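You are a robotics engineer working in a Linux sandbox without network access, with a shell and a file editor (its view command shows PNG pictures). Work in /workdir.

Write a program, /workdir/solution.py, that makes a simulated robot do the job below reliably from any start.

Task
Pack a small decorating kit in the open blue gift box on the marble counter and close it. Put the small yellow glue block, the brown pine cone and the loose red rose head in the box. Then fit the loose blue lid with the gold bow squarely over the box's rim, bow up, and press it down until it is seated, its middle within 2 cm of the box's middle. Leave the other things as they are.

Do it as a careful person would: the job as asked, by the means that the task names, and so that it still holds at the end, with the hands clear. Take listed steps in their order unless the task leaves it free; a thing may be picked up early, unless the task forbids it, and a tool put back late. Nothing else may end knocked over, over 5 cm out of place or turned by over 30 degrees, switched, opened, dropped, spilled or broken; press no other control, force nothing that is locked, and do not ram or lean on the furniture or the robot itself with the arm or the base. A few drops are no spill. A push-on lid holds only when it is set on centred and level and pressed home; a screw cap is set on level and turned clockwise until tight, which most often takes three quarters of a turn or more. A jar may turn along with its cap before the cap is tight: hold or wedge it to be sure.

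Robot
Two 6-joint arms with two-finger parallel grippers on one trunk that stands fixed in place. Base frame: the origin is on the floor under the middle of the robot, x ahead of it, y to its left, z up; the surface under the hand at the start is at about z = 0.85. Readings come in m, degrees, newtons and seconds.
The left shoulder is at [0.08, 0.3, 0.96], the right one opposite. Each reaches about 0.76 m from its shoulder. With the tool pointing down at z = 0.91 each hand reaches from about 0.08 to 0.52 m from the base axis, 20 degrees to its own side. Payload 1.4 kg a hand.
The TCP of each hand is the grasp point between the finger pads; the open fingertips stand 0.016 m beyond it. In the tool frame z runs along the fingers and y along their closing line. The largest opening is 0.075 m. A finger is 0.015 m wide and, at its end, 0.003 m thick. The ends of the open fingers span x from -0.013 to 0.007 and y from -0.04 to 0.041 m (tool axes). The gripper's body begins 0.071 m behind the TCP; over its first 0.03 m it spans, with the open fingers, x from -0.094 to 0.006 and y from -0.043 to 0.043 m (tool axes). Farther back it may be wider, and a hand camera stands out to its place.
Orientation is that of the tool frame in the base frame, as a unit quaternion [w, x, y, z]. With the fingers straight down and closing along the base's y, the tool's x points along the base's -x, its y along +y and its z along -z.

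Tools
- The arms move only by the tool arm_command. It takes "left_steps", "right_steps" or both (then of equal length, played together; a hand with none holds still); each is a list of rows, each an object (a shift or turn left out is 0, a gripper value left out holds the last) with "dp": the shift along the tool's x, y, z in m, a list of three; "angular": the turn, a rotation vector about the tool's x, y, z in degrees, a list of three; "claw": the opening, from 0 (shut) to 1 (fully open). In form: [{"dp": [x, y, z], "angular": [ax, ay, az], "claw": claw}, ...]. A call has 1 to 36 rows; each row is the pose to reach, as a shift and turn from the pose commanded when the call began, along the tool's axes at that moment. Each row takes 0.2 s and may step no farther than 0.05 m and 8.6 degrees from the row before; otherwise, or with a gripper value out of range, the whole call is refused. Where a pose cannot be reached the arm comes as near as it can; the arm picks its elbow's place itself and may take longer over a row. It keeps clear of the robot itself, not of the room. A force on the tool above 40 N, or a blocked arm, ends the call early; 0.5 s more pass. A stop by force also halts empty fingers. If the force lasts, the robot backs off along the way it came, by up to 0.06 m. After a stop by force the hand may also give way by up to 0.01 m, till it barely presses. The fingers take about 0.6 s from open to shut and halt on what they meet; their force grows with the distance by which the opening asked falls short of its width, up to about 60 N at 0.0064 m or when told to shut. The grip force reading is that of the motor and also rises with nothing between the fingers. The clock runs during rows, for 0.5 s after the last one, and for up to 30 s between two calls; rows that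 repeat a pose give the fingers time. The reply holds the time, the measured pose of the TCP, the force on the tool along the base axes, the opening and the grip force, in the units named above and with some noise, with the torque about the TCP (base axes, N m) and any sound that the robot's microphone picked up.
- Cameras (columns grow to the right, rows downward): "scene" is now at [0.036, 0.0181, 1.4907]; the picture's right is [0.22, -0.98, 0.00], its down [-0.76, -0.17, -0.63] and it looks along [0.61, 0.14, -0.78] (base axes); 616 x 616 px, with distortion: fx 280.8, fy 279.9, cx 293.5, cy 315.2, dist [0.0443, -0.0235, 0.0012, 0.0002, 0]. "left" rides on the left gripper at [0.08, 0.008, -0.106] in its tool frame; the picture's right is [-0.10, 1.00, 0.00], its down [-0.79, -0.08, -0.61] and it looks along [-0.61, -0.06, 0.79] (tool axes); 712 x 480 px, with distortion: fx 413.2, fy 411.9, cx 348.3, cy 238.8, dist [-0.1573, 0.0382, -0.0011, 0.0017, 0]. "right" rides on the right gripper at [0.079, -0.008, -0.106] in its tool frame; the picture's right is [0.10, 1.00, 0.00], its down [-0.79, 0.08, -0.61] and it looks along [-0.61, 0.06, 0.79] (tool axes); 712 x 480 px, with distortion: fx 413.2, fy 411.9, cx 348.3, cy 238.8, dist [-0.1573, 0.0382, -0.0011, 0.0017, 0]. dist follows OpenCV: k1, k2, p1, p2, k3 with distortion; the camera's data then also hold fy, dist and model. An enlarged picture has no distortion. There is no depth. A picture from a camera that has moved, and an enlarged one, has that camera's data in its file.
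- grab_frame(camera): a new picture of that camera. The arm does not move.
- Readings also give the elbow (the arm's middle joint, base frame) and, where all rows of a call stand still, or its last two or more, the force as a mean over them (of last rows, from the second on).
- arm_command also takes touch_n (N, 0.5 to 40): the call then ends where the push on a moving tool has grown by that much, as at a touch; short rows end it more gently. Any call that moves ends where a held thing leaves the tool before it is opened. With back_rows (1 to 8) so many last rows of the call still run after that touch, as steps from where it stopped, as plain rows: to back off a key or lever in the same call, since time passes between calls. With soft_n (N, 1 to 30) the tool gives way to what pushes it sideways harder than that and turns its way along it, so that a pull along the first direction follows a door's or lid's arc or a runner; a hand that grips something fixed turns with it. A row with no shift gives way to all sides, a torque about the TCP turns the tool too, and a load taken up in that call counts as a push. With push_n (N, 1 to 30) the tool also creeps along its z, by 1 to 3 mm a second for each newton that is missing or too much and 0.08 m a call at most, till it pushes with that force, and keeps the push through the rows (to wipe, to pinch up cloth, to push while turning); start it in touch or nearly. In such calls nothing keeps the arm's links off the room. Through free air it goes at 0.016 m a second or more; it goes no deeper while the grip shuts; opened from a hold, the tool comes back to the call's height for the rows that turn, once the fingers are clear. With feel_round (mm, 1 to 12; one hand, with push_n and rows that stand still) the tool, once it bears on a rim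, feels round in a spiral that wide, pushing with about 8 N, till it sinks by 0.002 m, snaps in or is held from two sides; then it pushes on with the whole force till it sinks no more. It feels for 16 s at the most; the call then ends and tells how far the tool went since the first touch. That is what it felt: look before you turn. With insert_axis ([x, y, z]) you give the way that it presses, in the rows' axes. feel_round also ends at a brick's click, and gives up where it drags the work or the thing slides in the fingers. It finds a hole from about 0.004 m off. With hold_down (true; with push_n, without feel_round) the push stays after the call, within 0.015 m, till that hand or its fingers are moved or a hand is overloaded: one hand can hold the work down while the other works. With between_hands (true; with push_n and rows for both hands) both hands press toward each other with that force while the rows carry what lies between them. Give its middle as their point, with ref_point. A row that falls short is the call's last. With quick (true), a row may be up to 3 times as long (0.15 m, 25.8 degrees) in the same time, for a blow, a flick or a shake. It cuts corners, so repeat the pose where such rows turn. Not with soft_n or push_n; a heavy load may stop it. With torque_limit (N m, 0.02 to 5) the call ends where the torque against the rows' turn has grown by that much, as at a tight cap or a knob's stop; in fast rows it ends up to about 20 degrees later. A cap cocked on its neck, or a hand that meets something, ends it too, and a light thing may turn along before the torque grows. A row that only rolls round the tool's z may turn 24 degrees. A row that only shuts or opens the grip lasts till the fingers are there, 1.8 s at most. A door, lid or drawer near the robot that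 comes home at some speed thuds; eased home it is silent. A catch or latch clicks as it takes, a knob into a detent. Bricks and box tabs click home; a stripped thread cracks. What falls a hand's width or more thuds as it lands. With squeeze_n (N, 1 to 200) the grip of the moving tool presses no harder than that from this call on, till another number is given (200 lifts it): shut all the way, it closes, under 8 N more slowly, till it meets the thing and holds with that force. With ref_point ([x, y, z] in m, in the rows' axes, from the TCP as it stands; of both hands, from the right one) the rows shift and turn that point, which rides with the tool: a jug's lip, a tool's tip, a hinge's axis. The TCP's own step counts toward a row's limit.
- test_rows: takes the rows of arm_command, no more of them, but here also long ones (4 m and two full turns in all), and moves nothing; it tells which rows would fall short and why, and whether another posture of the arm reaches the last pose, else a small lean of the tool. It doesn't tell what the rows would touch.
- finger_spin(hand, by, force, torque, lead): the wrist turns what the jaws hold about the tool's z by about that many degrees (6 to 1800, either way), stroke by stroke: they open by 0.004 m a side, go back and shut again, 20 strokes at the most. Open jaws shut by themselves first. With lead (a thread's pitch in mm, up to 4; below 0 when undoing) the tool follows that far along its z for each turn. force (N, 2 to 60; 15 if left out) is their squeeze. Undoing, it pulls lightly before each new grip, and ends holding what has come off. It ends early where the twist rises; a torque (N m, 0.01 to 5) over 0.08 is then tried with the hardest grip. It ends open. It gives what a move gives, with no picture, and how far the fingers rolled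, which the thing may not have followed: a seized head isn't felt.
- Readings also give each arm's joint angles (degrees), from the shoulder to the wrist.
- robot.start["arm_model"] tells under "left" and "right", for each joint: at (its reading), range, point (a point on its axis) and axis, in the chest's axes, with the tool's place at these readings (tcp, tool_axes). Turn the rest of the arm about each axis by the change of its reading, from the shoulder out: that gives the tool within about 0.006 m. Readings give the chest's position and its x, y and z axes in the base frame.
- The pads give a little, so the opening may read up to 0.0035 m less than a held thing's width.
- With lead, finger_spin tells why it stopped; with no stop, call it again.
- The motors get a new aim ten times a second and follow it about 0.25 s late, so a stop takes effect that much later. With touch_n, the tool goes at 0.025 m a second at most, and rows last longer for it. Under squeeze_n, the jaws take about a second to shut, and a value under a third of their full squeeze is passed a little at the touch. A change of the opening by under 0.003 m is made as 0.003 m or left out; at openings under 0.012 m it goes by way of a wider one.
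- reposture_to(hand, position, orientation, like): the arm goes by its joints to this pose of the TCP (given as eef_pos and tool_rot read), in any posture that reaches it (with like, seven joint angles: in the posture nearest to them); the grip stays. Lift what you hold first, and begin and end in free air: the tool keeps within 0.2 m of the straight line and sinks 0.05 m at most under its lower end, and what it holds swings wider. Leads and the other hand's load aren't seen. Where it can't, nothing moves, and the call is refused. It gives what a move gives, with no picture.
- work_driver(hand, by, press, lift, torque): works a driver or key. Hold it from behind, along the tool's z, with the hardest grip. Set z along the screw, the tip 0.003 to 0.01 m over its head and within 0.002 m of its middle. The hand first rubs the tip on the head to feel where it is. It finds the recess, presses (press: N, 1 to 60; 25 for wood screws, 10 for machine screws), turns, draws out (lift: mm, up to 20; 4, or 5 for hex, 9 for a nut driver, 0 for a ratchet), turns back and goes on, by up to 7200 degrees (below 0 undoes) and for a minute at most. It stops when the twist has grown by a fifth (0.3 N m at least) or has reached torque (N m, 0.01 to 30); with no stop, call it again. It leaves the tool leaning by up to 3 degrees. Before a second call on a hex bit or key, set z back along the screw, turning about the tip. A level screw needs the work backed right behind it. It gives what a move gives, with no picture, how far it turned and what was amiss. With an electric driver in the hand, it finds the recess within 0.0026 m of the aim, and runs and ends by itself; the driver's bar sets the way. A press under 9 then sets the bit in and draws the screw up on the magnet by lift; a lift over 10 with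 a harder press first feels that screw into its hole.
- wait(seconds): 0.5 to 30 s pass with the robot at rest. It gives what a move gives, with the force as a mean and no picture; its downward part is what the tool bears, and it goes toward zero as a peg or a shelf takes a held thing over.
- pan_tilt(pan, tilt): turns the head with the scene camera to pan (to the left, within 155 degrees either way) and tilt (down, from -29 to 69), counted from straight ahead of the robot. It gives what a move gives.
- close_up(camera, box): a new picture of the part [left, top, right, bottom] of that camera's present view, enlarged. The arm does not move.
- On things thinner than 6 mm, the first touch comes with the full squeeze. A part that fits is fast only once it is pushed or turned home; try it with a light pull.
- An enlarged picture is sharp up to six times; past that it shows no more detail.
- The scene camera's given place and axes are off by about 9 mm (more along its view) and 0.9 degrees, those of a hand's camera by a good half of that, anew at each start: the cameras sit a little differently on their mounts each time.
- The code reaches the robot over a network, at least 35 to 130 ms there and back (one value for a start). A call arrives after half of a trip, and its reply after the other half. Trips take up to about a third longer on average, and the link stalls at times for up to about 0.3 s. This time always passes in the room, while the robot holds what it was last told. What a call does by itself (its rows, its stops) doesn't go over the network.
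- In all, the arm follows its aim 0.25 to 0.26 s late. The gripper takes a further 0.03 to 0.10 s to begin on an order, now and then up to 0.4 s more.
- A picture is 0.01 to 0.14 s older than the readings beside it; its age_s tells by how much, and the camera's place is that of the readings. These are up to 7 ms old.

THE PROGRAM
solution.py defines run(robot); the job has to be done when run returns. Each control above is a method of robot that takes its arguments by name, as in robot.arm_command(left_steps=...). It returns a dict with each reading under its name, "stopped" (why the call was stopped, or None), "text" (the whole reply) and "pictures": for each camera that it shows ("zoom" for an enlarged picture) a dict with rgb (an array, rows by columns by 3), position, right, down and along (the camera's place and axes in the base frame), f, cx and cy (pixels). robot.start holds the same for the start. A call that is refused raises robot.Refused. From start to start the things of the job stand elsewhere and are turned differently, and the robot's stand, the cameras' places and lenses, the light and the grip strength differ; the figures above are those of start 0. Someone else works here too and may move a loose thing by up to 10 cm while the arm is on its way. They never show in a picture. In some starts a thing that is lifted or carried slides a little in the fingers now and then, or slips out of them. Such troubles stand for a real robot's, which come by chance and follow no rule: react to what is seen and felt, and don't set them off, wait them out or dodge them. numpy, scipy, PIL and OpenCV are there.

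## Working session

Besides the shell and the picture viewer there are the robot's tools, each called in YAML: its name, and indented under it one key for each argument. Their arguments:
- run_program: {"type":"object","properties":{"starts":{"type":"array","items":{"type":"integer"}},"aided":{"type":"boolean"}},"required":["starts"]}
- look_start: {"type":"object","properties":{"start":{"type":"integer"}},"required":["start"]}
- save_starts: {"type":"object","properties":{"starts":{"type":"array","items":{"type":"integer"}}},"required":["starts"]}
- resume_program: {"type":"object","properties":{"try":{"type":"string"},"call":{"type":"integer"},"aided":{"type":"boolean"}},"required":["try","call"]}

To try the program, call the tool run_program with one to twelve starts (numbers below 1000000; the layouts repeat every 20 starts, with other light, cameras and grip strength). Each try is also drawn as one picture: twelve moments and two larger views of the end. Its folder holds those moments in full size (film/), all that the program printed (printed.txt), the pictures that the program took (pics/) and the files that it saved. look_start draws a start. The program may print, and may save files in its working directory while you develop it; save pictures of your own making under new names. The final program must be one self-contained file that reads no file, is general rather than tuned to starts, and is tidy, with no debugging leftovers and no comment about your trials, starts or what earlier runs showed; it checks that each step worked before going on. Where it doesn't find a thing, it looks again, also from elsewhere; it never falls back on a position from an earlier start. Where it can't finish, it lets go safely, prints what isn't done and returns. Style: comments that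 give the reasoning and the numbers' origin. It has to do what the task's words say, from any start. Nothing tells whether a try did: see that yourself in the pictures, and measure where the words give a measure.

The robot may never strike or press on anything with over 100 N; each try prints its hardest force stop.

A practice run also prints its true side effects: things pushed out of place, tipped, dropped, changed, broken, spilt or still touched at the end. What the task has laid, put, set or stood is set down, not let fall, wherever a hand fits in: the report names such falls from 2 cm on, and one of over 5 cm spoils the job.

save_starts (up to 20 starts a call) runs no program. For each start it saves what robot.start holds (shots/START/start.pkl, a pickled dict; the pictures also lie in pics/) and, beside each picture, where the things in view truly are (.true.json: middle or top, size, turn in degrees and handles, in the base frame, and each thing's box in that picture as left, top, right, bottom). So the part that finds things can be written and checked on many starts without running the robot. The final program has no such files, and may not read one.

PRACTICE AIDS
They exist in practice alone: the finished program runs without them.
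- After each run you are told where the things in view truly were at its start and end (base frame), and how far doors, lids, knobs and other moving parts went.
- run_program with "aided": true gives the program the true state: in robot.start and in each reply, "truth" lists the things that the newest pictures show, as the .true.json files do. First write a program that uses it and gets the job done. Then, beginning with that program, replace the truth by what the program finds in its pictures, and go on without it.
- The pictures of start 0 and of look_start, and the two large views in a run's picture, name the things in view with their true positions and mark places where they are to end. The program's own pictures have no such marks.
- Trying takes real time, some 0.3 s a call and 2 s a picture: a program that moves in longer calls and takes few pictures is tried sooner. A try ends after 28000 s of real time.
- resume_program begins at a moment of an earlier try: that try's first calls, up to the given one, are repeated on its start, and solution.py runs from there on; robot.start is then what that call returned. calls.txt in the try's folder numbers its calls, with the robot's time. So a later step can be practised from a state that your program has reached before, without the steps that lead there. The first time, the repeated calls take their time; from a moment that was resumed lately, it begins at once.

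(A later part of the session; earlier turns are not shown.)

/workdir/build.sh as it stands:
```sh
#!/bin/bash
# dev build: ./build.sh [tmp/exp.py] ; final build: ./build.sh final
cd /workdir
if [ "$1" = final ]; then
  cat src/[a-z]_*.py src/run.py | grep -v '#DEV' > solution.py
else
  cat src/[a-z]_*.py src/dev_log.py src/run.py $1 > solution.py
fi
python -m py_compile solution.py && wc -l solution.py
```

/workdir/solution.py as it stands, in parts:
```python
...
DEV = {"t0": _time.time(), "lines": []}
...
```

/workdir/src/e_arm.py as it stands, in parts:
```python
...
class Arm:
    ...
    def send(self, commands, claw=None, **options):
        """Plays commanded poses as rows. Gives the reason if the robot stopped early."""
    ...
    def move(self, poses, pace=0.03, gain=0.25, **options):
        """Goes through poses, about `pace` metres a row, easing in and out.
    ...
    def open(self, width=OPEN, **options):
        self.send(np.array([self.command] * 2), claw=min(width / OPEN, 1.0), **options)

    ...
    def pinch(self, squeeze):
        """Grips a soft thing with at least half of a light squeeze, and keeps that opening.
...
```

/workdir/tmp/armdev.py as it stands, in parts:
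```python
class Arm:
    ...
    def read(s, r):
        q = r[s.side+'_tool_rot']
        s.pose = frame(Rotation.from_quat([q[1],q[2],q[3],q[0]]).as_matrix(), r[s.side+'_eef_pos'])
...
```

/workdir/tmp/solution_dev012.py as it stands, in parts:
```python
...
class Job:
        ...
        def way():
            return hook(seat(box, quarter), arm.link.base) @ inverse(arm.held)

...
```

```bash
cd /workdir && cat src/e_arm.py && cat tmp/rose_test2.py
```

```text
# ---------------------------------------------------------------- moving an arm

class Trouble(Exception):
    """A step did not work; the message says what was seen or felt."""


class Arm:
    """One arm. Its methods take true poses; the joints' offsets and friction are hidden here."""

    # Friction lets each joint lag this far behind its command, either way.
    PLAY = np.array([0.18, 0.65, 0.48, 0.35, 0.27, 0.27]) * DEGREE

    # The joints' stiffness in N m a radian, from their lag under a known load.
    STIFFNESS = np.array([80, 80, 80, 10, 10, 10])

    # Fingers that are shut this far hold nothing: the thinnest load, the bow's knot, reads 15 mm.
    EMPTY = 0.01

    def __init__(self, robot, side, belief):
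        self.robot, self.side, self.belief = robot, side, belief
        self.link = Linkage(robot.start, side)
        self.take(robot.start)
        self.command, self.play, self.bias = self.read, np.zeros(6), np.zeros(6)
        self.eye = inverse(self.read) @ camera_pose(robot.start["pictures"][side])
        self.load, self.marble, self.tips = None, None, {-1: [], 1: []}
        # The spreads cover the errors that the robot's description gives.
        belief.reset(side, np.r_[np.array([1, 1.5, 1.5, 3, 2.5, 2.5]) * DEGREE, [0.004] * 3])
        belief.reset(side + " eye", np.repeat([0.004, 0.4 * DEGREE], 3))

    def take(self, reply):
        rot = Rotation.from_quat(np.roll(reply[self.side + "_tool_rot"], -1)).as_matrix()
        self.read = frame(rot, reply[self.side + "_eef_pos"])
        self.width = reply[self.side + "_width"]
        self.grip = reply[self.side + "_gripper_force"]

    def pose(self, posture):
        """The true tool pose at a posture as the motors read it."""
        error = self.belief[self.side]
        return shifted(self.link.pose(posture + error[:6]), error[6:])

    def posture(self, pose):
        """The posture that the motors read at a true tool pose."""
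        error = self.belief[self.side]
        return self.link.posture(shifted(pose, -error[6:])) - error[:6]

    @property
    def tool(self):
        return self.pose(self.link.posture(self.read))

    @property
    def mount(self):
        return nudged(self.eye, self.belief[self.side + " eye"])

    def pieces(self):
        """The hand and the arm as convex pieces in the base frame."""
        tool, joints = self.tool, self.link.joints(self.link.posture(self.read))
        ball = LINK_RADIUS * BALL
        return ([carry(tool, piece) for piece in finger_pieces(self.width) + [BODY]],
                [carry(tool, piece) for piece in (MOTOR, STALK, CAMERA)]
                + [np.r_[first + ball, last + ball] for first, last in zip(joints, joints[1:])])

    def view(self, picture=None):
        """A picture from the hand's camera. The first ones also show where that really sits."""
        picture = picture or self.robot.grab_frame(camera=self.side)["pictures"][self.side]
        posture = self.link.posture(camera_pose(picture) @ inverse(self.eye))
        view = View(picture, lambda: self.pose(posture) @ self.mount, self.marble)
        self.marble = view.marble
        for sign, found in self.tips.items():
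            if self.width > OPEN - 0.001 and len(found) < 2:
                pixel = find_tip(view, self.pose(posture), sign)
                found += [] if pixel is None else [pixel]
                if len(found) == 2 and norm(found[0] - found[1]) > 2:    # one of them is wrong
                    del found[0]
                elif len(found) == 2:
                    self.belief.learn(lambda: view.project(fingertip(sign), self.mount) - pixel, 5)
        return view

    def send(self, commands, claw=None, **options):
        """Plays commanded poses as rows. Gives the reason if the robot stopped early."""
        # A row may step 0.05 m and 8.6 degrees at most, so longer steps are split.
        marks = np.r_[[self.command], commands]
        steps = difference(marks[1:], marks[:-1])
        sizes = np.maximum(norm(steps[:, :3]) / 0.048, norm(steps[:, 3:]) / (8 * DEGREE))
        commands = np.concatenate([between(first, last, int(size) + 2)[1:]
                                   for first, last, size in zip(marks, marks[1:], sizes)])
        for first in range(0, len(commands), 36):
            part = commands[first:first + 36]
            rows = [{"dp": step[:3].tolist(), "angular": np.degrees(step[3:]).tolist()}
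                    for step in difference(inverse(self.command) @ part, np.eye(4))]
            if claw is not None:
                rows[0]["claw"] = claw
            reply = self.robot.arm_command(**{self.side + "_steps": rows}, **options)
            self.reply = reply  #DEV
            self.take(reply)
            self.command = part[-1]
            if reply["stopped"] or "out of reach" in reply["text"]:
                # The robot has then set the command to where the tool is.
                self.command, self.play = self.read, np.zeros(6)
                return reply["stopped"] or "a pose was out of reach"
        return None

    def move(self, poses, pace=0.03, gain=0.25, **options):
        """Goes through poses, about `pace` metres a row, easing in and out.

        A joint that reverses gets its play added to the command, so the tool stays on the way.
        Of the lag at the end, the share `gain` corrects later moves: it is partly sag and partly
        chance, and where the tool may touch something it tells nothing.
        """
        marks = np.r_[[self.link.posture(self.read)], self.posture(np.reshape(poses, (-1, 4, 4)))]
        way = self.link.pose(marks)
        steps = difference(way[1:], way[:-1])
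        at = np.r_[0, np.cumsum(np.maximum(norm(steps[:, :3]) / pace, norm(steps[:, 3:]) / 0.1))]
        eased = at[-1] * (1 - np.cos(np.linspace(0, np.pi, int(1.5 * at[-1]) + 3))) / 2
        postures = np.stack([np.interp(eased, at, joint) for joint in marks.T], 1)
        plays = [self.play]
        for step in np.diff(postures, axis=0):
            plays.append(np.clip(plays[-1] + 6 * step, -self.PLAY, self.PLAY))
        commands = self.link.pose((postures + plays + self.bias)[1:])
        self.play = plays[-1]
        stopped = self.send(np.r_[commands, commands[-1:]], **options)
        now = self.link.posture(self.read)
        if gain and not stopped:
            # A joint that hardly moved may be anywhere within its play.
            lag = self.link.posture(self.command) - now - self.bias
            self.play = np.where(abs(now - marks[0]) > DEGREE, self.play,
                                 np.clip(lag, -self.PLAY, self.PLAY))
            self.bias = np.clip(self.bias + gain * (lag - self.play), -2 * DEGREE, 2 * DEGREE)
        # The joints' offsets drift a little with the posture.
        self.belief.loosen(self.side, np.sqrt(abs(now - marks[0]).max())
                           * np.r_[[0.25 * DEGREE] * 6, [0.0008] * 3])
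        return stopped

    def go(self, poses, pace=0.03, **options):
        """A move that has to get through, and with the load if there is one."""
        stopped = self.move(poses, pace, **options)
        if stopped:
            raise Trouble(f"the {self.side} arm {stopped.split(';')[0]}")
        if self.load and self.width < self.EMPTY:
            raise Trouble(f"the {self.load.name} has left the fingers")

    def settle(self, goal, within=0.003):
        """Makes up for a miss. The lead that frees a sticking joint would spoil later moves."""
        bias = self.bias
        for _ in range(4):
            error = difference(goal, self.tool)
            if norm(error[:3]) + 0.03 * norm(error[3:]) < within:
                break
            self.go(goal, gain=0.8)
        self.bias = bias

    def press(self, pose, force):
        """Pushes straight down at a pose; a force of 0 ends the push.

        The wrist is eight times softer than the arm, so a command that merely lay deeper would
        push aslant. Each joint is instead commanded ahead by its own share of the load.
        """
        posture = self.posture(pose)
        torque = -force * jacobian(lambda step: self.pose(posture + step)[2, 3], 6)[1]
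        self.play = np.sign(torque) * self.PLAY
        goal = posture + self.bias + self.play + torque / self.STIFFNESS
        now = self.link.posture(self.command)
        count = int(abs(goal - now).max() / (2 * DEGREE)) + 2
        self.send(self.link.pose(np.linspace(now, goal, count + 1)[np.r_[1:count + 1, count, count]]))

    def open(self, width=OPEN, **options):
        self.send(np.array([self.command] * 2), claw=min(width / OPEN, 1.0), **options)

    def shut(self, squeeze):
        """Closes until the fingers have come to rest."""
        self.send(np.array([self.command] * 3), claw=0.0, squeeze_n=squeeze)
        for _ in range(4):
            before = self.width
            self.send(np.array([self.command] * 3))
            if abs(self.width - before) < 0.001:
                break

    def feel(self):
        """The grip force at rest, as a mean: one reading has about 0.3 N of noise."""
        forces = []
        for _ in range(3):
            self.take(self.robot.wait(seconds=0.5))
            forces.append(self.grip)
        return np.mean(forces)

    def pinch(self, squeeze):
        """Grips a soft thing with at least half of a light squeeze, and keeps that opening.

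        Fingers that are told to shut snap on by 4 to 7 mm whenever their load shifts, and a short
        step comes at full speed. So they close slowly from 9 mm wider, each time to a narrower
        opening: by as much as would give the squeeze on the stiffest side, at 1 N a millimetre.
        """
        width = 0.042
        while width > self.EMPTY:
            self.open(width + 0.009)
            self.open(width, squeeze_n=squeeze)
            force = self.feel()
            say("  pinch", round(width * 1000, 1), round(self.width * 1000, 1), round(force, 1))  #DEV
            if force > squeeze / 2:
                break
            width = min(self.width, width + 0.001) - 0.001 * (squeeze - force)
        self.open(self.width)

    @property
    def held(self):
        """The load's pose in the tool's axes."""
        return inverse(self.tool) @ self.load.pose if self.load else None

    def hold(self, thing, held):
        self.load = thing
        thing.free(self.tool @ held, 0.003, self)

    def release(self, width):
        """Opens the fingers, and gives the thing that was their load."""
        thing, self.load = self.load, None
        thing.free(thing.pose, 0.005)
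        self.open(width)
        return thing

def run(robot):
    robot = Logged(robot); job = Job(robot); job.begin()
    arm, item = job.right, job.items[2]; job.ready(arm); out = []
    st = lambda: "%.0f/%.1f" % (arm.width * 1000, arm.feel())
    for n in range(4):
      try:
        job.park(*job.arms) if n and not job.check(arm, item) else None
        job.require(item); pl = job.planner(arm); want = [0, 0.7, -0.7, 0.3][n]
        ranges = [(-1.9, 1.9), (-0.3, 0.95), (-item.bank, item.bank), (0.052, OPEN)] + pl.WAY_RANGES
        best, c = cheapest(lambda *v: pl.picks(item, *v)[1] + 10 * (v[0] - want) ** 2 + 20 * (v[2] - [0, .2, -.2, 0][n]) ** 2, ranges, 30)
        way = pl.picks(item, *best[:, None])[0][0]; planned = item.pose
        job.travel(arm, way[-1]); job.check(arm, item)
        arm.go(shifted(way, (item.pose - planned)[:3, 3])[:2:-1], 0.015, claw=best[3] / OPEN); job.check(arm, item)
        way = shifted(way, (item.pose - planned)[:3, 3])
        arm.go(way[2::-1], 0.01); arm.settle(way[0])
        for k in range(2):
            arm.pinch(2.6); s = st()
            a = arm.move(np.r_[way[1:2], shifted(way[1:2], [0, 0.02, 0]), way[1:2]], 0.02, gain=0); s += ">" + st() + "S" * bool(a)
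            a = arm.move(way[0], 0.01, gain=0); s += ">" + st() + "S" * bool(a)
            out.append(s); arm.open(best[3])
        arm.go(way[1:], 0.015); arm.open()
      except Trouble as e: out.append(str(e)[:30])
    print(*out, sep="  "); robot.save()
```

```bash
cd /workdir && cat src/h_job.py
```

```text
# ---------------------------------------------------------------- the job

class Job:
    """The steps of the job. Each checks its outcome and raises Trouble if it did not work."""

    def __init__(self, robot):
        self.robot, belief = robot, Belief()
        self.left, self.right = self.arms = [Arm(robot, side, belief) for side in ("left", "right")]
        self.things = [Thing(belief, Box()), Thing(belief, Lid()), Thing(belief, Glue(), GlueOnEdge()),
                       Thing(belief, Cone(), LyingCone()), Thing(belief, Rose())]
        self.box, self.lid, *self.items = self.things
        self.eyes = Eyes(robot, belief, self.arms, self.things)
        self.places, self.measured, self.missed, self.blocked, self.pressed = [], [], [], [], False
        DEV["job"] = self  #DEV

    # ---- getting about

    def planner(self, arm):
        self.places += [thing.middle[:2] for thing in self.things
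                        if thing.anchor is not None and not thing.holder]
        area = np.min(self.places, 0), np.max(self.places, 0)
        return Planner(arm, self.things, area, self.eyes.edge)

    def travel(self, arm, goal):
        arm.go(self.planner(arm).route(goal))

    @staticmethod
    def berth(arm):
        """Where a hand waits: high and to its own side, out of the scene camera's way."""
        side = np.sign(arm.link.base[1])
        return frame(pointing(side * 0.6, 0.6), [0.29, side * 0.46, TABLE + 0.21])

    def park(self, *arms):
        for arm in arms:
            if norm(arm.tool[:3, 3] - self.berth(arm)[:3, 3]) > 0.03:
                self.travel(arm, self.berth(arm))

    def other(self, arm):
        return self.left if arm is self.right else self.right

    def begin(self):
        """Clears the view and looks for all things. Nothing near the hands is higher than the box."""
        for arm in self.arms:
            arm.view(self.robot.start["pictures"][arm.side])
            arm.go(between(arm.tool, away(arm.link, arm.tool, 1, 0.13, 0.02, 0, 0.2)))
            arm.view()
            arm.go(between(arm.tool, self.berth(arm)))
        self.robot.pan_tilt(pan=0, tilt=50)
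        view = self.eyes.wide()
        say("EDGE", round(self.eyes.edge, 3))  #DEV
        self.places.append([self.eyes.edge + 0.1, 0])
        for thing in self.things:
            self.eyes.search(view, thing, at_box=False)

    def ready(self, arm):
        """Gives an arm the counter to itself; two looks at the box then tell its offsets."""
        self.park(self.other(arm))
        if arm not in self.measured:
            for slant in (0.4, -0.5):
                self.travel(arm, self.planner(arm).lookout(self.box.middle, slant))
                self.check(arm, self.box)
            self.measured.append(arm)

    # ---- looking

    def check(self, arm, thing):
        """Looks for a thing with the scene camera and a hand's; True if either saw it."""
        view = arm.view()
        seen = self.eyes.sight(self.eyes.close(thing.middle), thing) | self.eyes.sight(view, thing)
        truth_of(thing, arm)  #DEV
        return seen

    def confirm(self, arm, thing, planned):
        """Makes sure that a thing is still about where it was when the hand's way was planned."""
        # The hand itself hides it, if it was missed at this place before and then found there again.
        if not self.check(arm, thing) and not (
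                thing.sure and any(norm(thing.middle - place) < 0.006 for place in self.missed)):
            self.missed.append(thing.middle)
            thing.sure = False
            raise Trouble(f"the {thing.name} is not seen where it was")
        step = difference(thing.pose, planned)
        if norm(step[:3]) > 0.015 or thing.period and norm(step[3:]) > 15 * DEGREE:
            raise Trouble(f"the {thing.name} has moved")

    def find(self, thing):
        """Makes sure of a thing's place, looking from elsewhere if need be; False if it is unseen."""
        eyes = self.eyes
        for arms in ([], self.arms):
            self.park(*arms)
            if thing.anchor is not None and eyes.sight(eyes.close(thing.middle), thing):
                return True
        if eyes.search(eyes.wide(), thing):
            return True
        return any(eyes.search(view, thing) for view in self.other_views(thing))

    def other_views(self, thing):
        """More pictures to search for a thing: enlarged ones, then those of the hands' cameras."""
        spots = vectors(self.eyes.edge + 0.15, [0.2, 0, -0.2], TABLE)
        for spot in spots:
            yield self.eyes.close(spot, 0.2)
        if not thing.edges:
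            yield from self.peeks()
        if thing.edges or not self.eyes.at_box(thing):
            for arm, spot in zip(self.arms, spots[::2]):
                self.park(self.other(arm))
                self.travel(arm, self.planner(arm).lookout(spot * [1, 0.6, 1], 0))
                yield arm.view()

    def peeks(self):
        """Pictures of what the box's walls hide from the scene camera."""
        box = self.box
        # Places for an item in the box, and more thinly round it, that no picture has shown yet.
        inner, outer = np.linspace(-0.045, 0.045, 7), np.linspace(-0.15, 0.15, 7)
        points = carry(box.pose, [(x, y, 0.02) for x, y in product(inner, inner)] + [
            (x, y, 0.02) for x, y in product(outer, outer) if max(abs(x), abs(y)) > 0.09])
        points = points[~past_walls(self.eyes.whole.pose[:3, 3], box, points)]
        for arm in (self.right, self.left, self.right):
            if len(points):
                self.ready(arm)
                self.travel(arm, self.planner(arm).peek(box, points))
                view = arm.view()
                self.eyes.sight(view, box)
                say("PEEK", arm.side, len(points), in_sight(view.camera(), box, points).sum())  #DEV
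                points = points[~in_sight(view.camera(), box, points)]
                yield view

    def require(self, thing):
        """Finds a thing. At the box it may be hidden from all sides; it then counts as being there."""
        if thing is self.box and self.eyes.at_box(self.lid) or self.find(thing):
            return
        if thing.edges or not self.eyes.at_box(thing):
            thing.anchor = None
            raise Trouble(f"the {thing.name} is nowhere to be seen")
        print(f"The {thing.name} went into the box, but is not to be seen there.")

    # ---- packing

    def pack(self, item):
        """Takes an item one step nearer to being packed."""
        if not item.holder:
            self.require(self.box)
            self.require(item)
            item.packed = self.eyes.at_box(item)
        if not item.holder and not item.packed:
            self.take(item)
        if item.holder:
            self.put(item.holder, item)

    def take(self, item):
        plans = []
        for arm in sorted(self.arms, key=lambda arm: norm(item.middle - arm.link.base)):
            plans.append((*self.planner(arm).pick(item, self.box), arm))
            if plans[-1][0] < 2 * Planner.FAILS and plans[-1][1] < Planner.FAILS:
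                break
        total, taking, way, width, arm = min(plans, key=lambda plan: plan[0] + 3 * plan[1])
        say("PICK", item.name, type(item.shape).__name__, arm.side, "cost", round(taking, 1), round(total, 1), "width", round(width * 1000), "tilt", round(180 - np.degrees(tilt_of(way[0]))))  #DEV
        if taking > 2 * Planner.FAILS:
            raise Trouble(f"no hand can get at the {item.name}")
        if arm not in self.measured:
            self.ready(arm)
            return self.take(item)
        planned = item.pose

        def follow():
            self.confirm(arm, item, planned)
            return shifted(way, (item.pose - planned)[:3, 3])

        self.ready(arm)
        self.travel(arm, way[-1])
        arm.go(follow()[:2:-1], 0.015, claw=width / OPEN)
        way = follow()
        arm.go(way[2::-1], 0.01)
        say("  err", difference(way[0], arm.tool) * 1000)  #DEV
        arm.settle(way[0])
        say("  err", difference(way[0], arm.tool) * 1000)  #DEV
        arm.shut(item.squeeze)
        say("  width", round(arm.width * 1000, 1), arm.grip)  #DEV
        if arm.width < 0.015:
            raise Trouble(f"the fingers missed the {item.name}")
        # The fingers have centred it between them.
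        held = inverse(arm.tool) @ item.pose
        held[1, 3] -= carry(inverse(arm.tool), [item.middle])[0, 1]
        arm.hold(item, held)
        arm.go(self.planner(arm).way_out()[1:], 0.015)

    def put(self, arm, item):
        box = self.box
        self.check(arm, item)
        planner = self.planner(arm)
        way, cost = planner.drop(item, box, self.blocked)
        say("DROP", item.name, "cost", round(cost, 1), "uv", planner.last[:2] * 1000, "turn/tip/bank", np.degrees(planner.last[2:5]), "fall", round(planner.last[5] * 1000), "tilt", round(180 - np.degrees(tilt_of(way[0]))))  #DEV
        if cost > 4 * Planner.FAILS:
            raise Trouble(f"the {item.name} does not go into the box as it is held")
        planned = box.pose
        self.travel(arm, way[-1])
        self.confirm(arm, box, planned)
        way = box.pose @ inverse(planned) @ way
        arm.go(way[:4:-1], 0.012)
        say("  err", difference(way[5], arm.tool) * 1000)  #DEV
        # The arm gives by about 1 mm a newton, so it goes on in short moves and stops when it lags.
        for first, last in ((4, 3), (2, 2), (1, 1), (0, 0)):
            arm.go(way[last:first + 1][::-1], 0.01, gain=0)
            say("  err", difference(way[last], arm.tool) * 1000, arm.reply[arm.side + "_force"], round(arm.width * 1000, 1))  #DEV
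            if (arm.tool - way[last])[2, 3] > 0.01:
                break
        # After two places were blocked, the item may as well be laid on what is there.
        height = carry(item.pose, item.hull)[:, 2].min() - TABLE - BOX_FLOOR
        if (arm.tool - way[0])[2, 3] > 0.01 and height > (0.017 if len(self.blocked) < 2 else 0.04):
            self.blocked.append((inverse(box.pose) @ way[0] @ arm.held)[:2, 3])
            raise Trouble("the hand does not get down into the box")
        self.eyes.close(box.middle); truth_of(item, arm); truth_of(box, arm)  #DEV
        arm.release(arm.width + 0.01).stand(item.pose, 0.004, TABLE + BOX_FLOOR)
        self.blocked = []
        arm.go(way[max(last, 1):], 0.012)
        arm.open()
        item.packed = self.check(arm, item) and self.eyes.at_box(item)

    # ---- closing

    def seated(self):
        """Whether the lid is believed to be seated. On the rim it would be 13 mm or 10 degrees off."""
        pose = self.lid.pose
        return (self.eyes.at_box(self.lid) and abs(pose[2, 3] - TABLE - LID_SEAT) < 0.006
                and tilt_of(pose) < 4 * DEGREE)

    def close(self, lid):
        """Takes the lid one step nearer to being seated."""
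        if not lid.holder:
            self.require(lid)
            self.require(self.box)
            lid.packed = self.pressed and self.seated()
        if not lid.holder and not lid.packed:
            arm, grip, spot = self.lid_plan()
            self.take_lid(arm, *grip)
            if spot is not None:
                self.set_down(arm, shifted(spot, np.array([[0.0], [HOVER]]) * UP) @ inverse(arm.held))
        if lid.holder:
            self.fit(lid.holder)

    def lid_plan(self):
        """The arm that takes the lid, its grip, and the spot where it hands it over, if it has to."""
        lid, box = self.lid, self.box
        planners = [self.planner(arm) for arm in self.arms]
        plans = []
        for planner in planners:
            best, cost = cheapest(partial(planner.closing, lid, box, lid.pose[None]),
                                  Planner.CLOSING_RANGES, 25)
            plans.append((cost, planner.arm, best[1:], None))
        for first, second in permutations(planners):
            def relay(x, y, yaw, *values):
                spot = standing(x, y, yaw)
                return (first.lid_move(lid, lid.pose[None], spot, *values[:3])
                        + second.closing(lid, box, spot, *values[3:]))

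            if min(plan[0] for plan in plans) > 6:
                best, cost = cheapest(
                    relay, first.spots + Planner.GRIP_RANGES + Planner.CLOSING_RANGES, 50)
                plans.append((cost + 2, first.arm, best[3:6], standing(*best[:3])))
        say("LID plans", [(round(p[0], 1), p[1].side, p[2] * [57.3, 1, 57.3], p[3] is not None and p[3][:2, 3] * 1000) for p in plans])  #DEV
        cost, arm, grip, spot = min(plans, key=lambda plan: plan[0])
        if cost > 2 * Planner.FAILS:
            raise Trouble("no hand can take the lid to the box")
        if arm not in self.measured:
            self.ready(arm)
            return self.lid_plan()
        return arm, grip, spot

    def take_lid(self, arm, pitch, end, twist):
        lid, planned, grip = self.lid, self.lid.pose, bow_grip(pitch, end)
        twisted = frame(turn(2, twist)) @ grip
        self.pressed = False
        self.ready(arm)
        self.travel(arm, planned @ twisted @ STAND_OFF)
        self.confirm(arm, lid, planned)
        goal = lid.pose @ twisted
        arm.go(between(arm.tool, goal), 0.012)
        arm.settle(goal)
        arm.shut(lid.squeeze)
        if abs(twist) > 10 * DEGREE:       # as the lid turns to the fingers it may also tip
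            arm.open(0.03)
            arm.shut(lid.squeeze)
        say("  width", round(arm.width * 1000, 1), arm.reply[arm.side + "_gripper_force"])  #DEV
        if not arm.EMPTY < arm.width < 0.022:
            raise Trouble("the fingers did not get the bow's knot")
        arm.hold(lid, inverse(grip))
        arm.go(between(arm.tool, shifted(arm.tool, HOVER * UP)), 0.015)
        self.eyes.sight_held(arm.view(), lid)
        self.eyes.close(lid.middle); truth_of(lid, arm)  #DEV
        say("  held vs plan", difference(arm.held, inverse(grip)) * 1000)  #DEV

    def set_down(self, arm, way):
        """Sets the hand's load on the counter, by a way up from there."""
        self.travel(arm, way[-1])
        arm.go(way[::-1], 0.01, gain=0)
        arm.press(way[0], 2)
        arm.press(arm.tool, 0)
        thing = arm.release(OPEN)
        thing.stand(thing.pose, 0.01)
        arm.go(way[1:], 0.015)

    def fit(self, arm):
        lid, box, eyes = self.lid, self.box, self.eyes
        seats = np.array([seat(box, quarter) for quarter in range(4)])
        costs = self.planner(arm).bow_ways(seats, inverse(arm.held), lid)
        quarter = costs.argmin()
        say("FIT costs", costs)  #DEV
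        if costs.min() > 2 * Planner.FAILS:
            raise Trouble("the lid does not go onto the box as it is held")

        # Over the seat, one picture shows box and lid, so the camera's own error drops out. A
        # second round makes up for what the first one found.
        for _ in range(2):
            self.travel(arm, shifted(seat(box, quarter), HOVER * UP) @ inverse(arm.held))
            seen, planned = eyes.sight_held(arm.view(), lid), box.pose
            view = eyes.close(box.middle + 0.07 * UP, 0.14)
            if not eyes.sight(view, box) or norm((box.pose - planned)[:3, 3]) > 0.01:
                raise Trouble("the box is not seen where it was")
            if not (eyes.sight(view, lid) or seen):
                raise Trouble("the lid is not seen in the hand")
            say("  rel", difference(lid.pose, seat(box, quarter)) * np.repeat([1000, 57.3], 3), *true_rel())  #DEV
        stages = hook(seat(box, quarter), arm.link.base) @ inverse(arm.held)
        arm.go(between(arm.tool, stages[0]), 0.015)
        arm.settle(stages[0])
        eyes.close(box.middle + 0.07 * UP, 0.14); say("  rel", difference(lid.pose, seat(box, quarter)) * np.repeat([1000, 57.3], 3), *true_rel())  #DEV
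        arm.go(stages[1], 0.004, gain=0)
        say("  err", difference(stages[1], arm.tool) * 1000)  #DEV
        arm.settle(stages[1], 0.005)       # the corner has to be under the rim before it moves in
        for stage in stages[2:]:
            arm.go(stage, 0.004, gain=0)
            say("  err", difference(stage, arm.tool) * 1000)  #DEV
        arm.press(stages[-1], 8)
        say("  err", difference(stages[-1], arm.tool) * 1000)  #DEV
        if (arm.tool - stages[-1])[2, 3] > 0.007:
            raise Trouble("the lid has come down on the rim")
        arm.press(stages[-1], 25)
        arm.press(stages[-1], 0)
        self.pressed = True
        arm.release(OPEN)
        arm.go(between(arm.tool, shifted(arm.tool, HOVER * UP)), 0.015)
        self.check(arm, lid)
        self.park(arm)

    # ---- trouble

    def recover(self, unload):
        """Notes a lost load and backs the hands out into free air; to `unload`, sets a load down."""
        for arm in self.arms:
            thing = arm.load
            if thing:
                arm.shut(thing.squeeze)
            if thing and arm.width < arm.EMPTY:
                say("LOST", thing.name, thing.middle * 1000)  #DEV
                arm.release(arm.width)
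                if not self.eyes.at_box(thing):
                    thing.stand(thing.pose)
                elif thing.edges:
                    thing.free(standing(*thing.pose[:2, 3], yaw_of(thing.pose), TABLE + thing.on_box), 0.01)
                else:
                    thing.stand(thing.pose, height=TABLE + thing.on_box)
            elif not thing and arm.EMPTY < arm.width < 0.05:
                arm.open(arm.width + 0.01)
            if arm.tool[2, 3] < TABLE + 0.15:
                arm.move(self.planner(arm).way_out()[1:], 0.012)
            if arm.load and unload:
                self.set_down(arm, self.planner(arm).set_down(arm.load.middle))
                arm.move(self.planner(arm).way_out()[1:], 0.012)
            if not arm.load and arm.width < OPEN - 0.001:
                arm.open()

    def attempt(self, step, *arguments):
        """Runs a step, and tells whether it went through."""
        try:
            step(*arguments)
        except (Trouble, self.robot.Refused) as trouble:
            print(f"Mishap: {trouble}.")
            say("MISHAP", trouble)  #DEV
            return False
        return True

    def persist(self, step, thing):
        """Repeats a step till its thing is in place. A load is taken anew after three mishaps."""
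        mishaps = 0
        for _ in range(12):
            if thing.packed:
                return
            if self.attempt(step, thing):
                continue
            mishaps = mishaps + 1 if thing.holder else 0
            self.attempt(self.recover, mishaps >= 3)
            if thing.anchor is None or self.box.anchor is None:
                break
        self.attempt(self.recover, True)

    def work(self):
        self.begin()
        for item in self.items:
            self.persist(self.pack, item)
        # Before the lid goes on, none of the kit may be left lying on the counter.
        self.park(*self.arms)
        view = self.eyes.wide()
        for item in self.items:
            if item.packed and self.eyes.search(view, item, at_box=False):
                item.packed = False
        for item in self.items:
            self.persist(self.pack, item)
        if all(item.packed for item in self.items):
            self.persist(self.close, self.lid)
```

```bash
cd /workdir && for s in 27 32 46 4; do echo "== $s"; tail -5 runs/035_start$s/printed.txt | cut -c1-600; done; cat tmp/t22.py; cat src/dev_log.py
```

```text
== 27
32/2.1>32/1.9>32/2.0  30/1.1>30/1.1>30/1.0  34/1.2>34/1.4>34/1.5  33/2.2>33/1.4>33/2.3  31/1.7>31/1.7>31/1.6  31/1.7>31/1.8>31/2.3  33/2.1>33/2.6>33/2.4  32/2.4>32/2.4>32/2.7
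== 32
31/3.1>31/3.4>31/3.3  36/0.9>36/0.6>36/1.0  34/3.1>34/3.3>34/3.4  34/1.3>34/1.7>34/1.4  39/1.6>39/1.5>39/1.7  39/1.4>39/1.8>39/1.6  31/1.2>31/1.3>31/1.5  27/4.3>27/3.9>27/3.7
== 46
33/1.5>33/1.4>33/1.6  33/1.3>33/1.2>33/1.2  32/3.6>32/3.3>32/2.9  32/3.5>32/3.6>32/3.4  36/2.7>36/2.8>36/2.4  38/1.2>38/0.9>38/1.2  35/1.9>35/1.7>35/1.7  34/2.7>34/2.9>34/2.5
== 4
28/1.6>28/1.6>28/1.6  29/1.1>29/1.0>29/1.8  32/1.8>32/1.9>32/1.9  33/1.3>33/1.4>33/1.2  32/3.2>32/3.0>32/3.3  30/3.0>30/3.0>30/3.0  30/1.6>30/1.2>30/1.8  28/1.6>28/1.7>28/1.9
import pickle,sys
log=pickle.load(open(f'runs/{sys.argv[1]}/log.pkl','rb')); h=sys.argv[4] if len(sys.argv)>4 else 'right'
for k in range(int(sys.argv[2]),int(sys.argv[3])+1):
    n,kw,r=log[k]
    if n=='arm_command':
        rows=kw.get(h+'_steps') or []
        print(k,'t',r['t'],len(rows),'rows claw',rows and rows[0].get('claw'),{a:b for a,b in kw.items() if 'steps' not in a},r[h+'_eef_pos'],'w',r[h+'_width'],'g',r[h+'_gripper_force'],'F',r[h+'_force'],r.get('heard'),(r['stopped'] or '')[:60])
    else: print(k,n,kw.get('camera'))


# ---- development logger
import pickle as _pk, time as _time
DEV = {"t0": _time.time(), "lines": []}
np.set_printoptions(suppress=True, linewidth=220, precision=1)
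_LOG = open("log.txt", "a")
def say(*a):
    print("[%3d %s]" % (DEV["log"].n if "log" in DEV else 0, DEV["log"].pic if "log" in DEV else ""), *a, flush=True, file=_LOG)
class Logged:
    def __init__(self, robot):
        self.truth = {}; self._r = robot; self.Refused = robot.Refused; self.start = robot.start
        self.log = [("start", {}, self._slim(robot.start))]; self.n = 0; self.pic = ""
        DEV["log"] = self
    def _slim(self, r):
        r = dict(r); r["pictures"] = {k: {a: b for a, b in p.items() if a != "rgb"} for k, p in r.get("pictures", {}).items()}
        for t in r.get("truth", []) or []:
            if hasattr(self, "truth"): self.truth[t["name"]] = t
        return r
    def __getattr__(self, name):
        def call(**kw):
            r = getattr(self._r, name)(**kw)
            self.n += 1
            if "camera" in kw: self.pic = kw["camera"][0] + ("z" if name == "close_up" else "")
            self.log.append((name, kw, self._slim(r)))
            if name == "arm_command":
                extra = [l for l in r["text"].split("\n") if not l.startswith(("t:", "left", "right", "chest", "head"))]
                if r["stopped"] or extra: say("REPLY", r["stopped"], [e[:300] for e in extra if not e.startswith("tru")])
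            return r
        return call
    def note(self, key, value):
        self.log[-1][2].setdefault("notes", {})[key] = value
    def guard(self, job):
        work = job.work
        def guarded():
            try: work()
            finally: self.save()
        job.work = guarded
    def save(self):
        _pk.dump(self.log, open("log.pkl", "wb"))
        say("real time %.0f s" % (_time.time() - DEV["t0"]))
def true_of(name):
    t = DEV["log"].truth.get(name)
    return t and (t["centre"], t["yaw"], t["tilt"], t["foot_top_z"])
def true_rel():
    a, b = true_of("box lid"), true_of("gift box")
    return ("TRUE", (np.array(a[0]) - b[0]) * 1000 - [0, 0, 48.5], (a[1] - b[1] + 45) % 90 - 45, a[2]) if a and b else ()
def truth_of(thing, arm):
    t = true_of({"lid": "box lid"}.get(thing.name, thing.name))
    if t: say("    TRUE", thing.name, t, "est-true", (thing.middle - t[0]) * 1000)
```

```bash
cd /workdir && python3 tmp/t22.py 033_start27 155 166; python3 tmp/t22.py 033_start46 132 150; cat tmp/t50.py; ls runs/033_start27 runs | head -30
```

```text
155 grab_frame right
156 close_up scene
157 t 383.8 10 rows claw None {} [0.5615, -0.2152, 0.8714] w 0.0745 g 0.0 F [-6.7, -2.1, -0.6] None 
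158 t 387.9 3 rows claw 0.0 {'squeeze_n': 1.0} [0.5633, -0.2141, 0.8694] w 0.0319 g 13.0 F [0.8, 0.1, 0.9] None 
159 t 389.5 3 rows claw None {} [0.5633, -0.2142, 0.8695] w 0.0273 g 1.8 F [2.2, -0.2, 1.4] None 
160 t 391.2 3 rows claw None {} [0.5634, -0.2145, 0.8695] w 0.0248 g 6.0 F [5.1, 0.7, 1.4] None 
161 t 392.4 3 rows claw None {} [0.5633, -0.2139, 0.8695] w 0.0251 g 6.2 F [4.0, -0.4, 1.1] None 
162 t 396.9 15 rows claw None {} [0.5395, -0.2161, 0.9982] w 0.0251 g 6.0 F [-3.4, -0.5, -3.4] None 
163 grab_frame right
164 close_up scene
165 t 406.8 14 rows claw None {} [0.5094, 0.0064, 0.9869] w 0.0251 g 6.3 F [-11.9, -8.5, -6.5] None 
166 grab_frame right
132 close_up scene
133 t 388.1 9 rows claw None {} [0.3963, -0.0867, 0.8746] w 0.0746 g 0.0 F [2.8, 1.4, 1.5] None 
134 t 392.1 3 rows claw 0.0 {'squeeze_n': 1.0} [0.396, -0.0864, 0.8742] w 0.0328 g 0.9 F [-0.5, -1.7, 1.6] None 
135 t 393.3 3 rows claw None {} [0.396, -0.0864, 0.8741] w 0.0328 g 0.9 F [-0.3, -0.6, 0.9] None 
136 t 397.6 16 rows claw None {} [0.4539, -0.0834, 0.9983] w 0.0328 g 1.3 F [-5.2, -2.2, -3.6] None 
137 grab_frame right
138 close_up scene
139 t 406.5 14 rows claw None {} [0.4378, 0.114, 1.0079] w 0.0328 g 0.6 F [-0.8, -1.7, 0.0] None 
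140 grab_frame right
141 close_up scene
142 t 409.5 8 rows claw None {} [0.4372, 0.1212, 0.9642] w 0.0328 g 1.2 F [0.3, -0.8, 1.4] None 
143 t 411.7 8 rows claw None {} [0.4363, 0.1286, 0.9219] w 0.0328 g 0.7 F [-0.7, -2.0, 0.3] None 
144 t 413.3 5 rows claw None {} [0.4373, 0.1359, 0.9102] w 0.0328 g 1.4 F [-4.7, -5.3, -1.8] None 
145 t 415.8 5 rows claw None {} [0.4378, 0.1396, 0.8927] w 0.0257 g 13.7 F [-2.7, -2.3, 0.1] None 
146 t 417.9 4 rows claw None {} [0.4413, 0.1472, 0.8887] w 0.0257 g 6.0 F [1.8, 2.9, 1.6] None 
147 close_up scene
148 t 419.2 2 rows claw 0.47600000000000003 {} [0.4412, 0.1473, 0.8886] w 0.0356 g 0.0 F [1.4, -0.1, 1.3] None 
149 t 423.4 18 rows claw None {} [0.4362, 0.1125, 1.0085] w 0.0356 g 0.0 F [5.0, 5.8, 2.7] None 
150 t 425.5 2 rows claw 1.0 {} [0.4354, 0.1133, 1.0081] w 0.0748 g 0.1 F [1.1, 1.7, 0.3] None 
import pickle,glob,re,os,sys,numpy as np
from scipy.spatial.transform import Rotation
rows=[]
for d in sorted(glob.glob('/workdir/runs/01[5-9]*')+glob.glob('/workdir/runs/0[2-9]*')):
    if not os.path.exists(d+'/log.pkl') or (len(sys.argv)>1 and not re.search(sys.argv[1],d)): continue
    log=pickle.load(open(d+'/log.pkl','rb')); T=None; fresh=False
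    for k,(n,kw,r) in enumerate(log):
        for t in r.get('truth') or []:
            if t['name']=='rose head': T=t; fresh=True
        if n=='arm_command' and kw.get('squeeze_n',99)<2.5 and T and fresh:
            h='right' if 'right_steps' in kw else 'left'
            if kw[h+'_steps'][0].get('claw')!=0: continue
            fresh=False
            R=Rotation.from_quat(np.roll(r[h+'_tool_rot'],-1)).as_matrix(); y=np.degrees(np.arctan2(R[1,1],R[0,1]))
            a=abs((y-T['yaw']+90)%180-90); seq=[]
            for n2,kw2,r2 in log[k:]:
                if n2!='arm_command' or h+'_steps' not in kw2: continue
                if (kw2[h+'_steps'][0].get('claw') or 0)>0: break
                seq.append((r2[h+'_width']*1000,r2[h+'_gripper_force']))
            s=np.array(seq); rows.append((a,d[14:].replace('start',''),k,kw['squeeze_n'],T['tilt'],s[0,0],s[0,1],s[-1,0],s[-1,1],len(s)))
for r in sorted(rows): print('%3.0f %-7s %3d sq%g tilt%2d first %.1f/%.1f last %.1f/%.1f n%d'%r)
runs:
002_start0
003_start0
003_start10
003_start17
004_start0
005_start1
006_start1
007_start1
008_start1
008_start4
009_start1
009_start4
010_start1
011_start1
011_start7
012_start0
012_start11
012_start14
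012_start15
012_start17
012_start2
012_start7
012_start8
013_start15
014_start15
015_start0
015_start15
015_start17
015_start4
```

```bash
cd /workdir && python3 tmp/t50.py '03[1-3]' | awk '{print $2,$3,$6,$7,$8,$9,$10,$11}' | column -c 200 | head -50; grep -n "squeeze" src/*.py
```

```text
src/c_things.py:44:    # the tilt from which it rights itself when let go, and the squeeze.
src/c_things.py:45:    width, waist, bank, lean, squeeze = 0.04, 0.013, 5 * DEGREE, 12 * DEGREE, 10.0
src/c_things.py:58:    # It tapers upward, so a grip above its thickest part would squeeze it out.
src/c_things.py:59:    width, waist, bank, lean, squeeze = 0.042, 0.017, 10 * DEGREE, 6 * DEGREE, 8.0
src/c_things.py:76:    # Petals bruise, and the touch overruns the squeeze by some newtons; 1 N is ample for its weight.
src/c_things.py:77:    width, waist, bank, lean, squeeze = 0.034, 0.017, 15 * DEGREE, 20 * DEGREE, 1.0
src/c_things.py:119:    bulk, squeeze, on_box = wire([hull], 0.02), 50.0, (LID_SEAT + BOX_HIGH) / 2
src/e_arm.py:170:    def shut(self, squeeze):
src/e_arm.py:172:        self.send(np.array([self.command] * 3), claw=0.0, squeeze_n=squeeze)
src/e_arm.py:187:    def pinch(self, squeeze):
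src/e_arm.py:188:        """Grips a soft thing with at least half of a light squeeze, and keeps that opening.
src/e_arm.py:192:        opening: by as much as would give the squeeze on the stiffest side, at 1 N a millimetre.
src/e_arm.py:197:            self.open(width, squeeze_n=squeeze)
src/e_arm.py:200:            if force > squeeze / 2:
src/e_arm.py:202:            width = min(self.width, width + 0.001) - 0.001 * (squeeze - force)
src/h_job.py:178:        arm.shut(item.squeeze)
src/h_job.py:280:        arm.shut(lid.squeeze)
src/h_job.py:283:            arm.shut(lid.squeeze)
src/h_job.py:352:                arm.shut(thing.squeeze)bash: column: command not found
```

```bash
cd /workdir && python3 tmp/t50.py '03[1-3]' | awk '{printf "%s %s>%s | ", $2,$8,$10} NR%5==0{print ""}'; sed -n 25,125p src/c_things.py
```

```text
033_45 32.9/3.7>32.9/3.5 | 031_33 37.6/0.5>37.6/0.7 | 031_26 33.6/1.9>33.6/1.8 | 031_33 37.6/0.5>37.6/0.8 | 031_33 36.8/1.7>36.8/0.5 | 
031_26 35.2/1.6>35.2/0.9 | 031_26 31.6/4.0>31.6/4.2 | 031_22 36.4/0.4>36.4/0.7 | 031_22 32.6/3.1>32.6/3.7 | 031_22 36.9/0.5>36.9/0.6 | 
032_37 35.1/0.9>35.1/0.6 | 032_20 31.9/2.0>31.9/2.4 | 033_41 36.0/0.6>36.0/0.8 | 033_40 34.5/0.6>31.1/2.8 | 031_22 32.8/2.2>32.8/1.7 | 
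031_26 34.2/1.0>34.2/0.6 | 031_26 31.6/1.7>31.6/1.9 | 031_8 34.7/1.1>34.7/0.9 | 031_8 33.8/1.2>33.8/1.2 | 031_8 32.4/1.4>32.4/2.4 | 
031_22 31.2/2.2>31.2/2.3 | 031_22 30.7/4.7>30.4/2.9 | 031_26 33.2/1.6>33.2/0.8 | 031_26 31.4/1.0>31.4/1.5 | 031_26 34.8/1.3>27.6/5.7 | 
031_26 29.8/3.6>29.6/3.4 | 033_46 32.8/0.9>25.7/6.0 | 031_8 31.7/2.7>31.7/2.4 | 032_38 last>n9 | 031_8 31.3/2.0>31.3/1.9 | 
032_22 30.2/3.0>30.2/3.3 | 031_4 31.6/2.5>31.6/3.3 | 031_22 30.2/3.5>30.2/3.7 | 031_22 30.8/3.4>30.8/2.9 | 031_8 33.6/1.7>33.6/1.5 | 
031_4 31.0/14.6>29.6/5.2 | 031_4 35.4/0.9>31.0/3.1 | 031_22 33.3/1.8>33.3/1.1 | 033_42 32.2/1.5>31.9/1.6 | 031_15 last>n2 | 
031_15 last>n2 | 031_15 last>n2 | 031_15 last>n2 | 031_33 32.8/2.3>32.8/2.5 | 031_33 34.4/1.5>34.4/1.5 | 
031_33 34.2/1.4>34.2/1.4 | 032_24 36.7/1.0>33.0/2.9 | 031_26 33.8/2.8>33.8/3.1 | 031_26 37.8/0.4>37.8/0.8 | 031_26 37.6/1.3>37.6/1.0 | 
031_33 34.2/0.8>34.2/1.7 | 031_33 34.4/1.5>34.4/1.3 | 031_33 35.6/0.9>35.6/1.2 | 033_27 31.9/13.0>25.1/6.3 | 031_8 38.6/0.7>38.6/0.7 | 
033_47 36.1/0.8>31.5/2.9 | 031_8 34.3/3.6>34.3/2.7 | 031_8 37.5/1.3>37.5/1.5 | 031_15 last>n2 | 031_33 35.0/1.3>35.0/1.2 | 
031_15 last>n2 | 031_33 35.2/0.9>35.2/1.0 | 031_33 34.4/1.0>34.4/1.2 | 033_49 36.0/1.0>31.7/0.9 | 033_48 22.3/1.0>0.0/6.1 | 
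033_48 last>n12 | 033_48 0.0/5.9>0.0/6.1 | 031_22 34.8/2.7>34.8/2.9 | 031_22 38.0/0.5>38.0/1.5 | 031_22 36.4/1.7>36.4/2.1 | 
032_28 23.6/2.3>23.6/2.6 | 032_39 27.2/1.1>27.2/1.5 | 031_4 33.3/1.4>33.3/1.7 | 031_4 34.8/0.4>34.8/14.6 | 031_15 last>n2 | 
031_15 last>n2 | 031_4 27.8/2.5>27.8/2.5 | 033_44 21.1/2.2>21.1/1.8 | 031_4 29.3/0.9>29.3/1.6 | 033_44 25.0/0.8>21.1/1.8 | 
031_4 33.9/0.6>29.9/4.3 | 031_4 30.2/0.3>30.2/0.8 | 031_15 last>n2 | 032_27 22.1/16.1>22.4/5.5 | 031_4 31.9/0.8>31.9/0.7 | 
031_4 31.0/1.0>31.0/1.5 | 031_4 29.0/2.5>29.0/2.6 | 031_15 last>n2 | 031_8 34.3/0.6>34.3/1.3 | 031_15 last>n2 | 
031_15 last>n2 | 032_35 29.3/2.2>29.3/1.5 | 031_8 33.1/1.0>33.1/0.7 | 032_31 31.2/3.5>31.2/4.4 | 031_8 32.7/4.0>32.7/3.7 | 
    on_box = BOX_FLOOR      # the height at which it comes to rest if it falls over the box

    def spins(self, pose, step):
        """The pose turned about its own z in steps, through all that looks different."""
        return pose @ frame(turn(2, np.arange(-self.period / 2, self.period / 2 + 1e-3, step)))

    def patches(self, eye):
        """Convex pieces that show the thing's colour to an eye, and pieces that interrupt it."""
        return [self.hull], []


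class Glue(Shape):
    name, colour, period = "glue block", "yellow", np.pi / 2
    half, high, corner = (0.02, 0.02), 0.022, 0.004
    # The hull is the outline that a camera sees, the bulk is what must be kept clear.
    hull = bulk = np.r_[block((-0.02, 0.02), (-0.017, 0.017), (0.003, 0.019)),
                        block((-0.017, 0.017), (-0.02, 0.02), (0.003, 0.019)),
                        block((-0.017, 0.017), (-0.017, 0.017), (0, 0.022))]
    # Its width between the fingers, the height of the grip, the most bank of the closing line,
    # the tilt from which it rights itself when let go, and the squeeze.
    width, waist, bank, lean, squeeze = 0.04, 0.013, 5 * DEGREE, 12 * DEGREE, 10.0


class GlueOnEdge(Glue):
    period, half, high, width, waist = np.pi, (0.02, 0.011), 0.04, 0.022, 0.022
    hull = bulk = carry(frame(turn(0, np.pi / 2), (0, 0.011, 0.02)), Glue.hull)


class Cone(Shape):
    name, colour = "pine cone", "brown"
    half, high, corner = (0.022, 0.022), 0.056, 0.022
    hull = rings((0.002, 0.019), (0.011, 0.0215), (0.029, 0.018), (0.046, 0.012), (0.055, 0.002))
    bulk = rings((0.002, 0.02), (0.03, 0.022), (0.056, 0.012))
    # It tapers upward, so a grip above its thickest part would squeeze it out.
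    width, waist, bank, lean, squeeze = 0.042, 0.017, 10 * DEGREE, 6 * DEGREE, 8.0


class LyingCone(Cone):
    """On its side, with the origin under its thickest part; the taper tips it by 12 degrees."""

    period, half, high = 2 * np.pi, (0.036, 0.022), 0.034
    hull, bulk = (carry(frame(turn(1, 102 * DEGREE), (-0.02, 0, 0.021)), points)
                  for points in (Cone.hull, Cone.bulk))
    waist, bank, lean = 0.016, 20 * DEGREE, 20 * DEGREE


class Rose(Shape):
    name, colour = "rose head", "red"
    half, high, corner = (0.02, 0.02), 0.034, 0.02      # with its sepals
    hull = rings((0.002, 0.006), (0.01, 0.013), (0.016, 0.0145), (0.025, 0.013), (0.03, 0.006))
    bulk = rings((0.003, 0.015), (0.017, 0.02), (0.034, 0.015))
    # Petals bruise, and the touch overruns the squeeze by some newtons; 1 N is ample for its weight.
    width, waist, bank, lean, squeeze = 0.034, 0.017, 15 * DEGREE, 20 * DEGREE, 1.0


def along(first, last, inward, count):
    """Samples of a straight edge: rows of point, direction and way to the blue side."""
    points = first + np.linspace(0.05, 0.95, count)[:, None] * (last - first)
    return np.c_[points, np.tile(np.r_[(last - first) / norm(last - first), inward], (count, 1))]


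class Box(Shape):
    name, colour, period = "gift box", "blue", np.pi / 2
    half, high, corner = (BOX_HALF, BOX_HALF), BOX_HIGH, 0.0
    hull = block((-BOX_HALF, BOX_HALF), (-BOX_HALF, BOX_HALF), (0, BOX_HIGH))

    def patches(self, eye):
        return [self.hull[self.hull @ out > 0] for out in SIDES if eye @ out > BOX_HALF], []

    def edges(self, eye):
        """The edges where the box's blue ends, seen from an eye in the box's frame.

        A far wall shows only its thin blue rim; it is marked by having no blue side.
        """
        facing = SIDES @ eye > BOX_HALF
        rows, top = [], BOX_HIGH * UP
        for k, out in enumerate(SIDES):
            side = SIDES[(k + 1) % 4]
            left, right = BOX_HALF * (out - side), BOX_HALF * (out + side)
            if facing[k]:
                inner = 1 - BOX_WALL / BOX_HALF
                rows.append(along(inner * left + top, inner * right + top, out - UP, 30))
                rows.append(along(left, right, UP, 16))
            else:
                rows.append(along(left + top, right + top, 0 * out, 30))
            if facing[k] != facing[(k + 1) % 4]:
                rows.append(along(right, right + top, -(out + side), 18))
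        return np.concatenate(rows)


class Lid(Shape):
    name, colour, period = "lid", "blue", np.pi
    half, high, corner = (LID_HALF, LID_HALF), LID_HIGH, LID_CORNER
    hull = block((-LID_HALF, LID_HALF), (-LID_HALF, LID_HALF), (0, LID_HIGH))
    bulk, squeeze, on_box = wire([hull], 0.02), 50.0, (LID_SEAT + BOX_HIGH) / 2

    def patches(self, eye):
        return [self.hull], [block((-LID_HALF, LID_HALF), (-RIBBON_HALF, RIBBON_HALF), [LID_HIGH]),
                             BOW]

    def leanings(self, box):
```

```bash
cd /workdir && python3 - <<'E'
import re
s=open('src/e_arm.py').read()
a=s.index('    def pinch(self, squeeze):'); b=s.index('    @property\n    def held')
s=s[:a]+'''    def pinch(self, squeeze):
        """Grips a soft thing lightly, and then keeps that opening.

        Only fingers that are told to shut go slowly. But under that order they snap on by 3 mm
        or more whenever their load shifts, which would crush petals.
        """
        self.send(np.array([self.command]), claw=0.0, squeeze_n=squeeze)
        self.first = (self.width, self.grip)  #DEV
        self.open(self.width)

'''+s[b:]
open('src/e_arm.py','w').write(s)
t=open('tmp/rose_test2.py').read()
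t=t.replace('arm.pinch(2.6); s = st()','arm.pinch(1); s = "%.0f/%.1f:" % (arm.first[0] * 1000, arm.first[1]) + st()')
t=t.replace('''a = arm.move(way[0], 0.01, gain=0); s += ">" + st() + "S" * bool(a)''','''a = arm.move(way[0], 0.01, gain=0); s += "S" * bool(a)''')
open('tmp/rose_test2.py','w').write(t)
E
./build.sh tmp/rose_test2.py && tail -22 solution.py | cut -c1-200
```

```text
1992 solution.py
    robot = Logged(robot); job = Job(robot); job.begin()
    arm, item = job.right, job.items[2]; job.ready(arm); out = []
    st = lambda: "%.0f/%.1f" % (arm.width * 1000, arm.feel())
    for n in range(4):
      try:
        job.park(*job.arms) if n and not job.check(arm, item) else None
        job.require(item); pl = job.planner(arm); want = [0, 0.7, -0.7, 0.3][n]
        ranges = [(-1.9, 1.9), (-0.3, 0.95), (-item.bank, item.bank), (0.052, OPEN)] + pl.WAY_RANGES
        best, c = cheapest(lambda *v: pl.picks(item, *v)[1] + 10 * (v[0] - want) ** 2 + 20 * (v[2] - [0, .2, -.2, 0][n]) ** 2, ranges, 30)
        way = pl.picks(item, *best[:, None])[0][0]; planned = item.pose
        job.travel(arm, way[-1]); job.check(arm, item)
        arm.go(shifted(way, (item.pose - planned)[:3, 3])[:2:-1], 0.015, claw=best[3] / OPEN); job.check(arm, item)
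        way = shifted(way, (item.pose - planned)[:3, 3])
        arm.go(way[2::-1], 0.01); arm.settle(way[0])
        for k in range(2):
            arm.pinch(1); s = "%.0f/%.1f:" % (arm.first[0] * 1000, arm.first[1]) + st()
            a = arm.move(np.r_[way[1:2], shifted(way[1:2], [0, 0.02, 0]), way[1:2]], 0.02, gain=0); s += ">" + st() + "S" * bool(a)
            a = arm.move(way[0], 0.01, gain=0); s += "S" * bool(a)
            out.append(s); arm.open(best[3])
        arm.go(way[1:], 0.015); arm.open()
      except Trouble as e: out.append(str(e)[:30])
    print(*out, sep="  "); robot.save()
```

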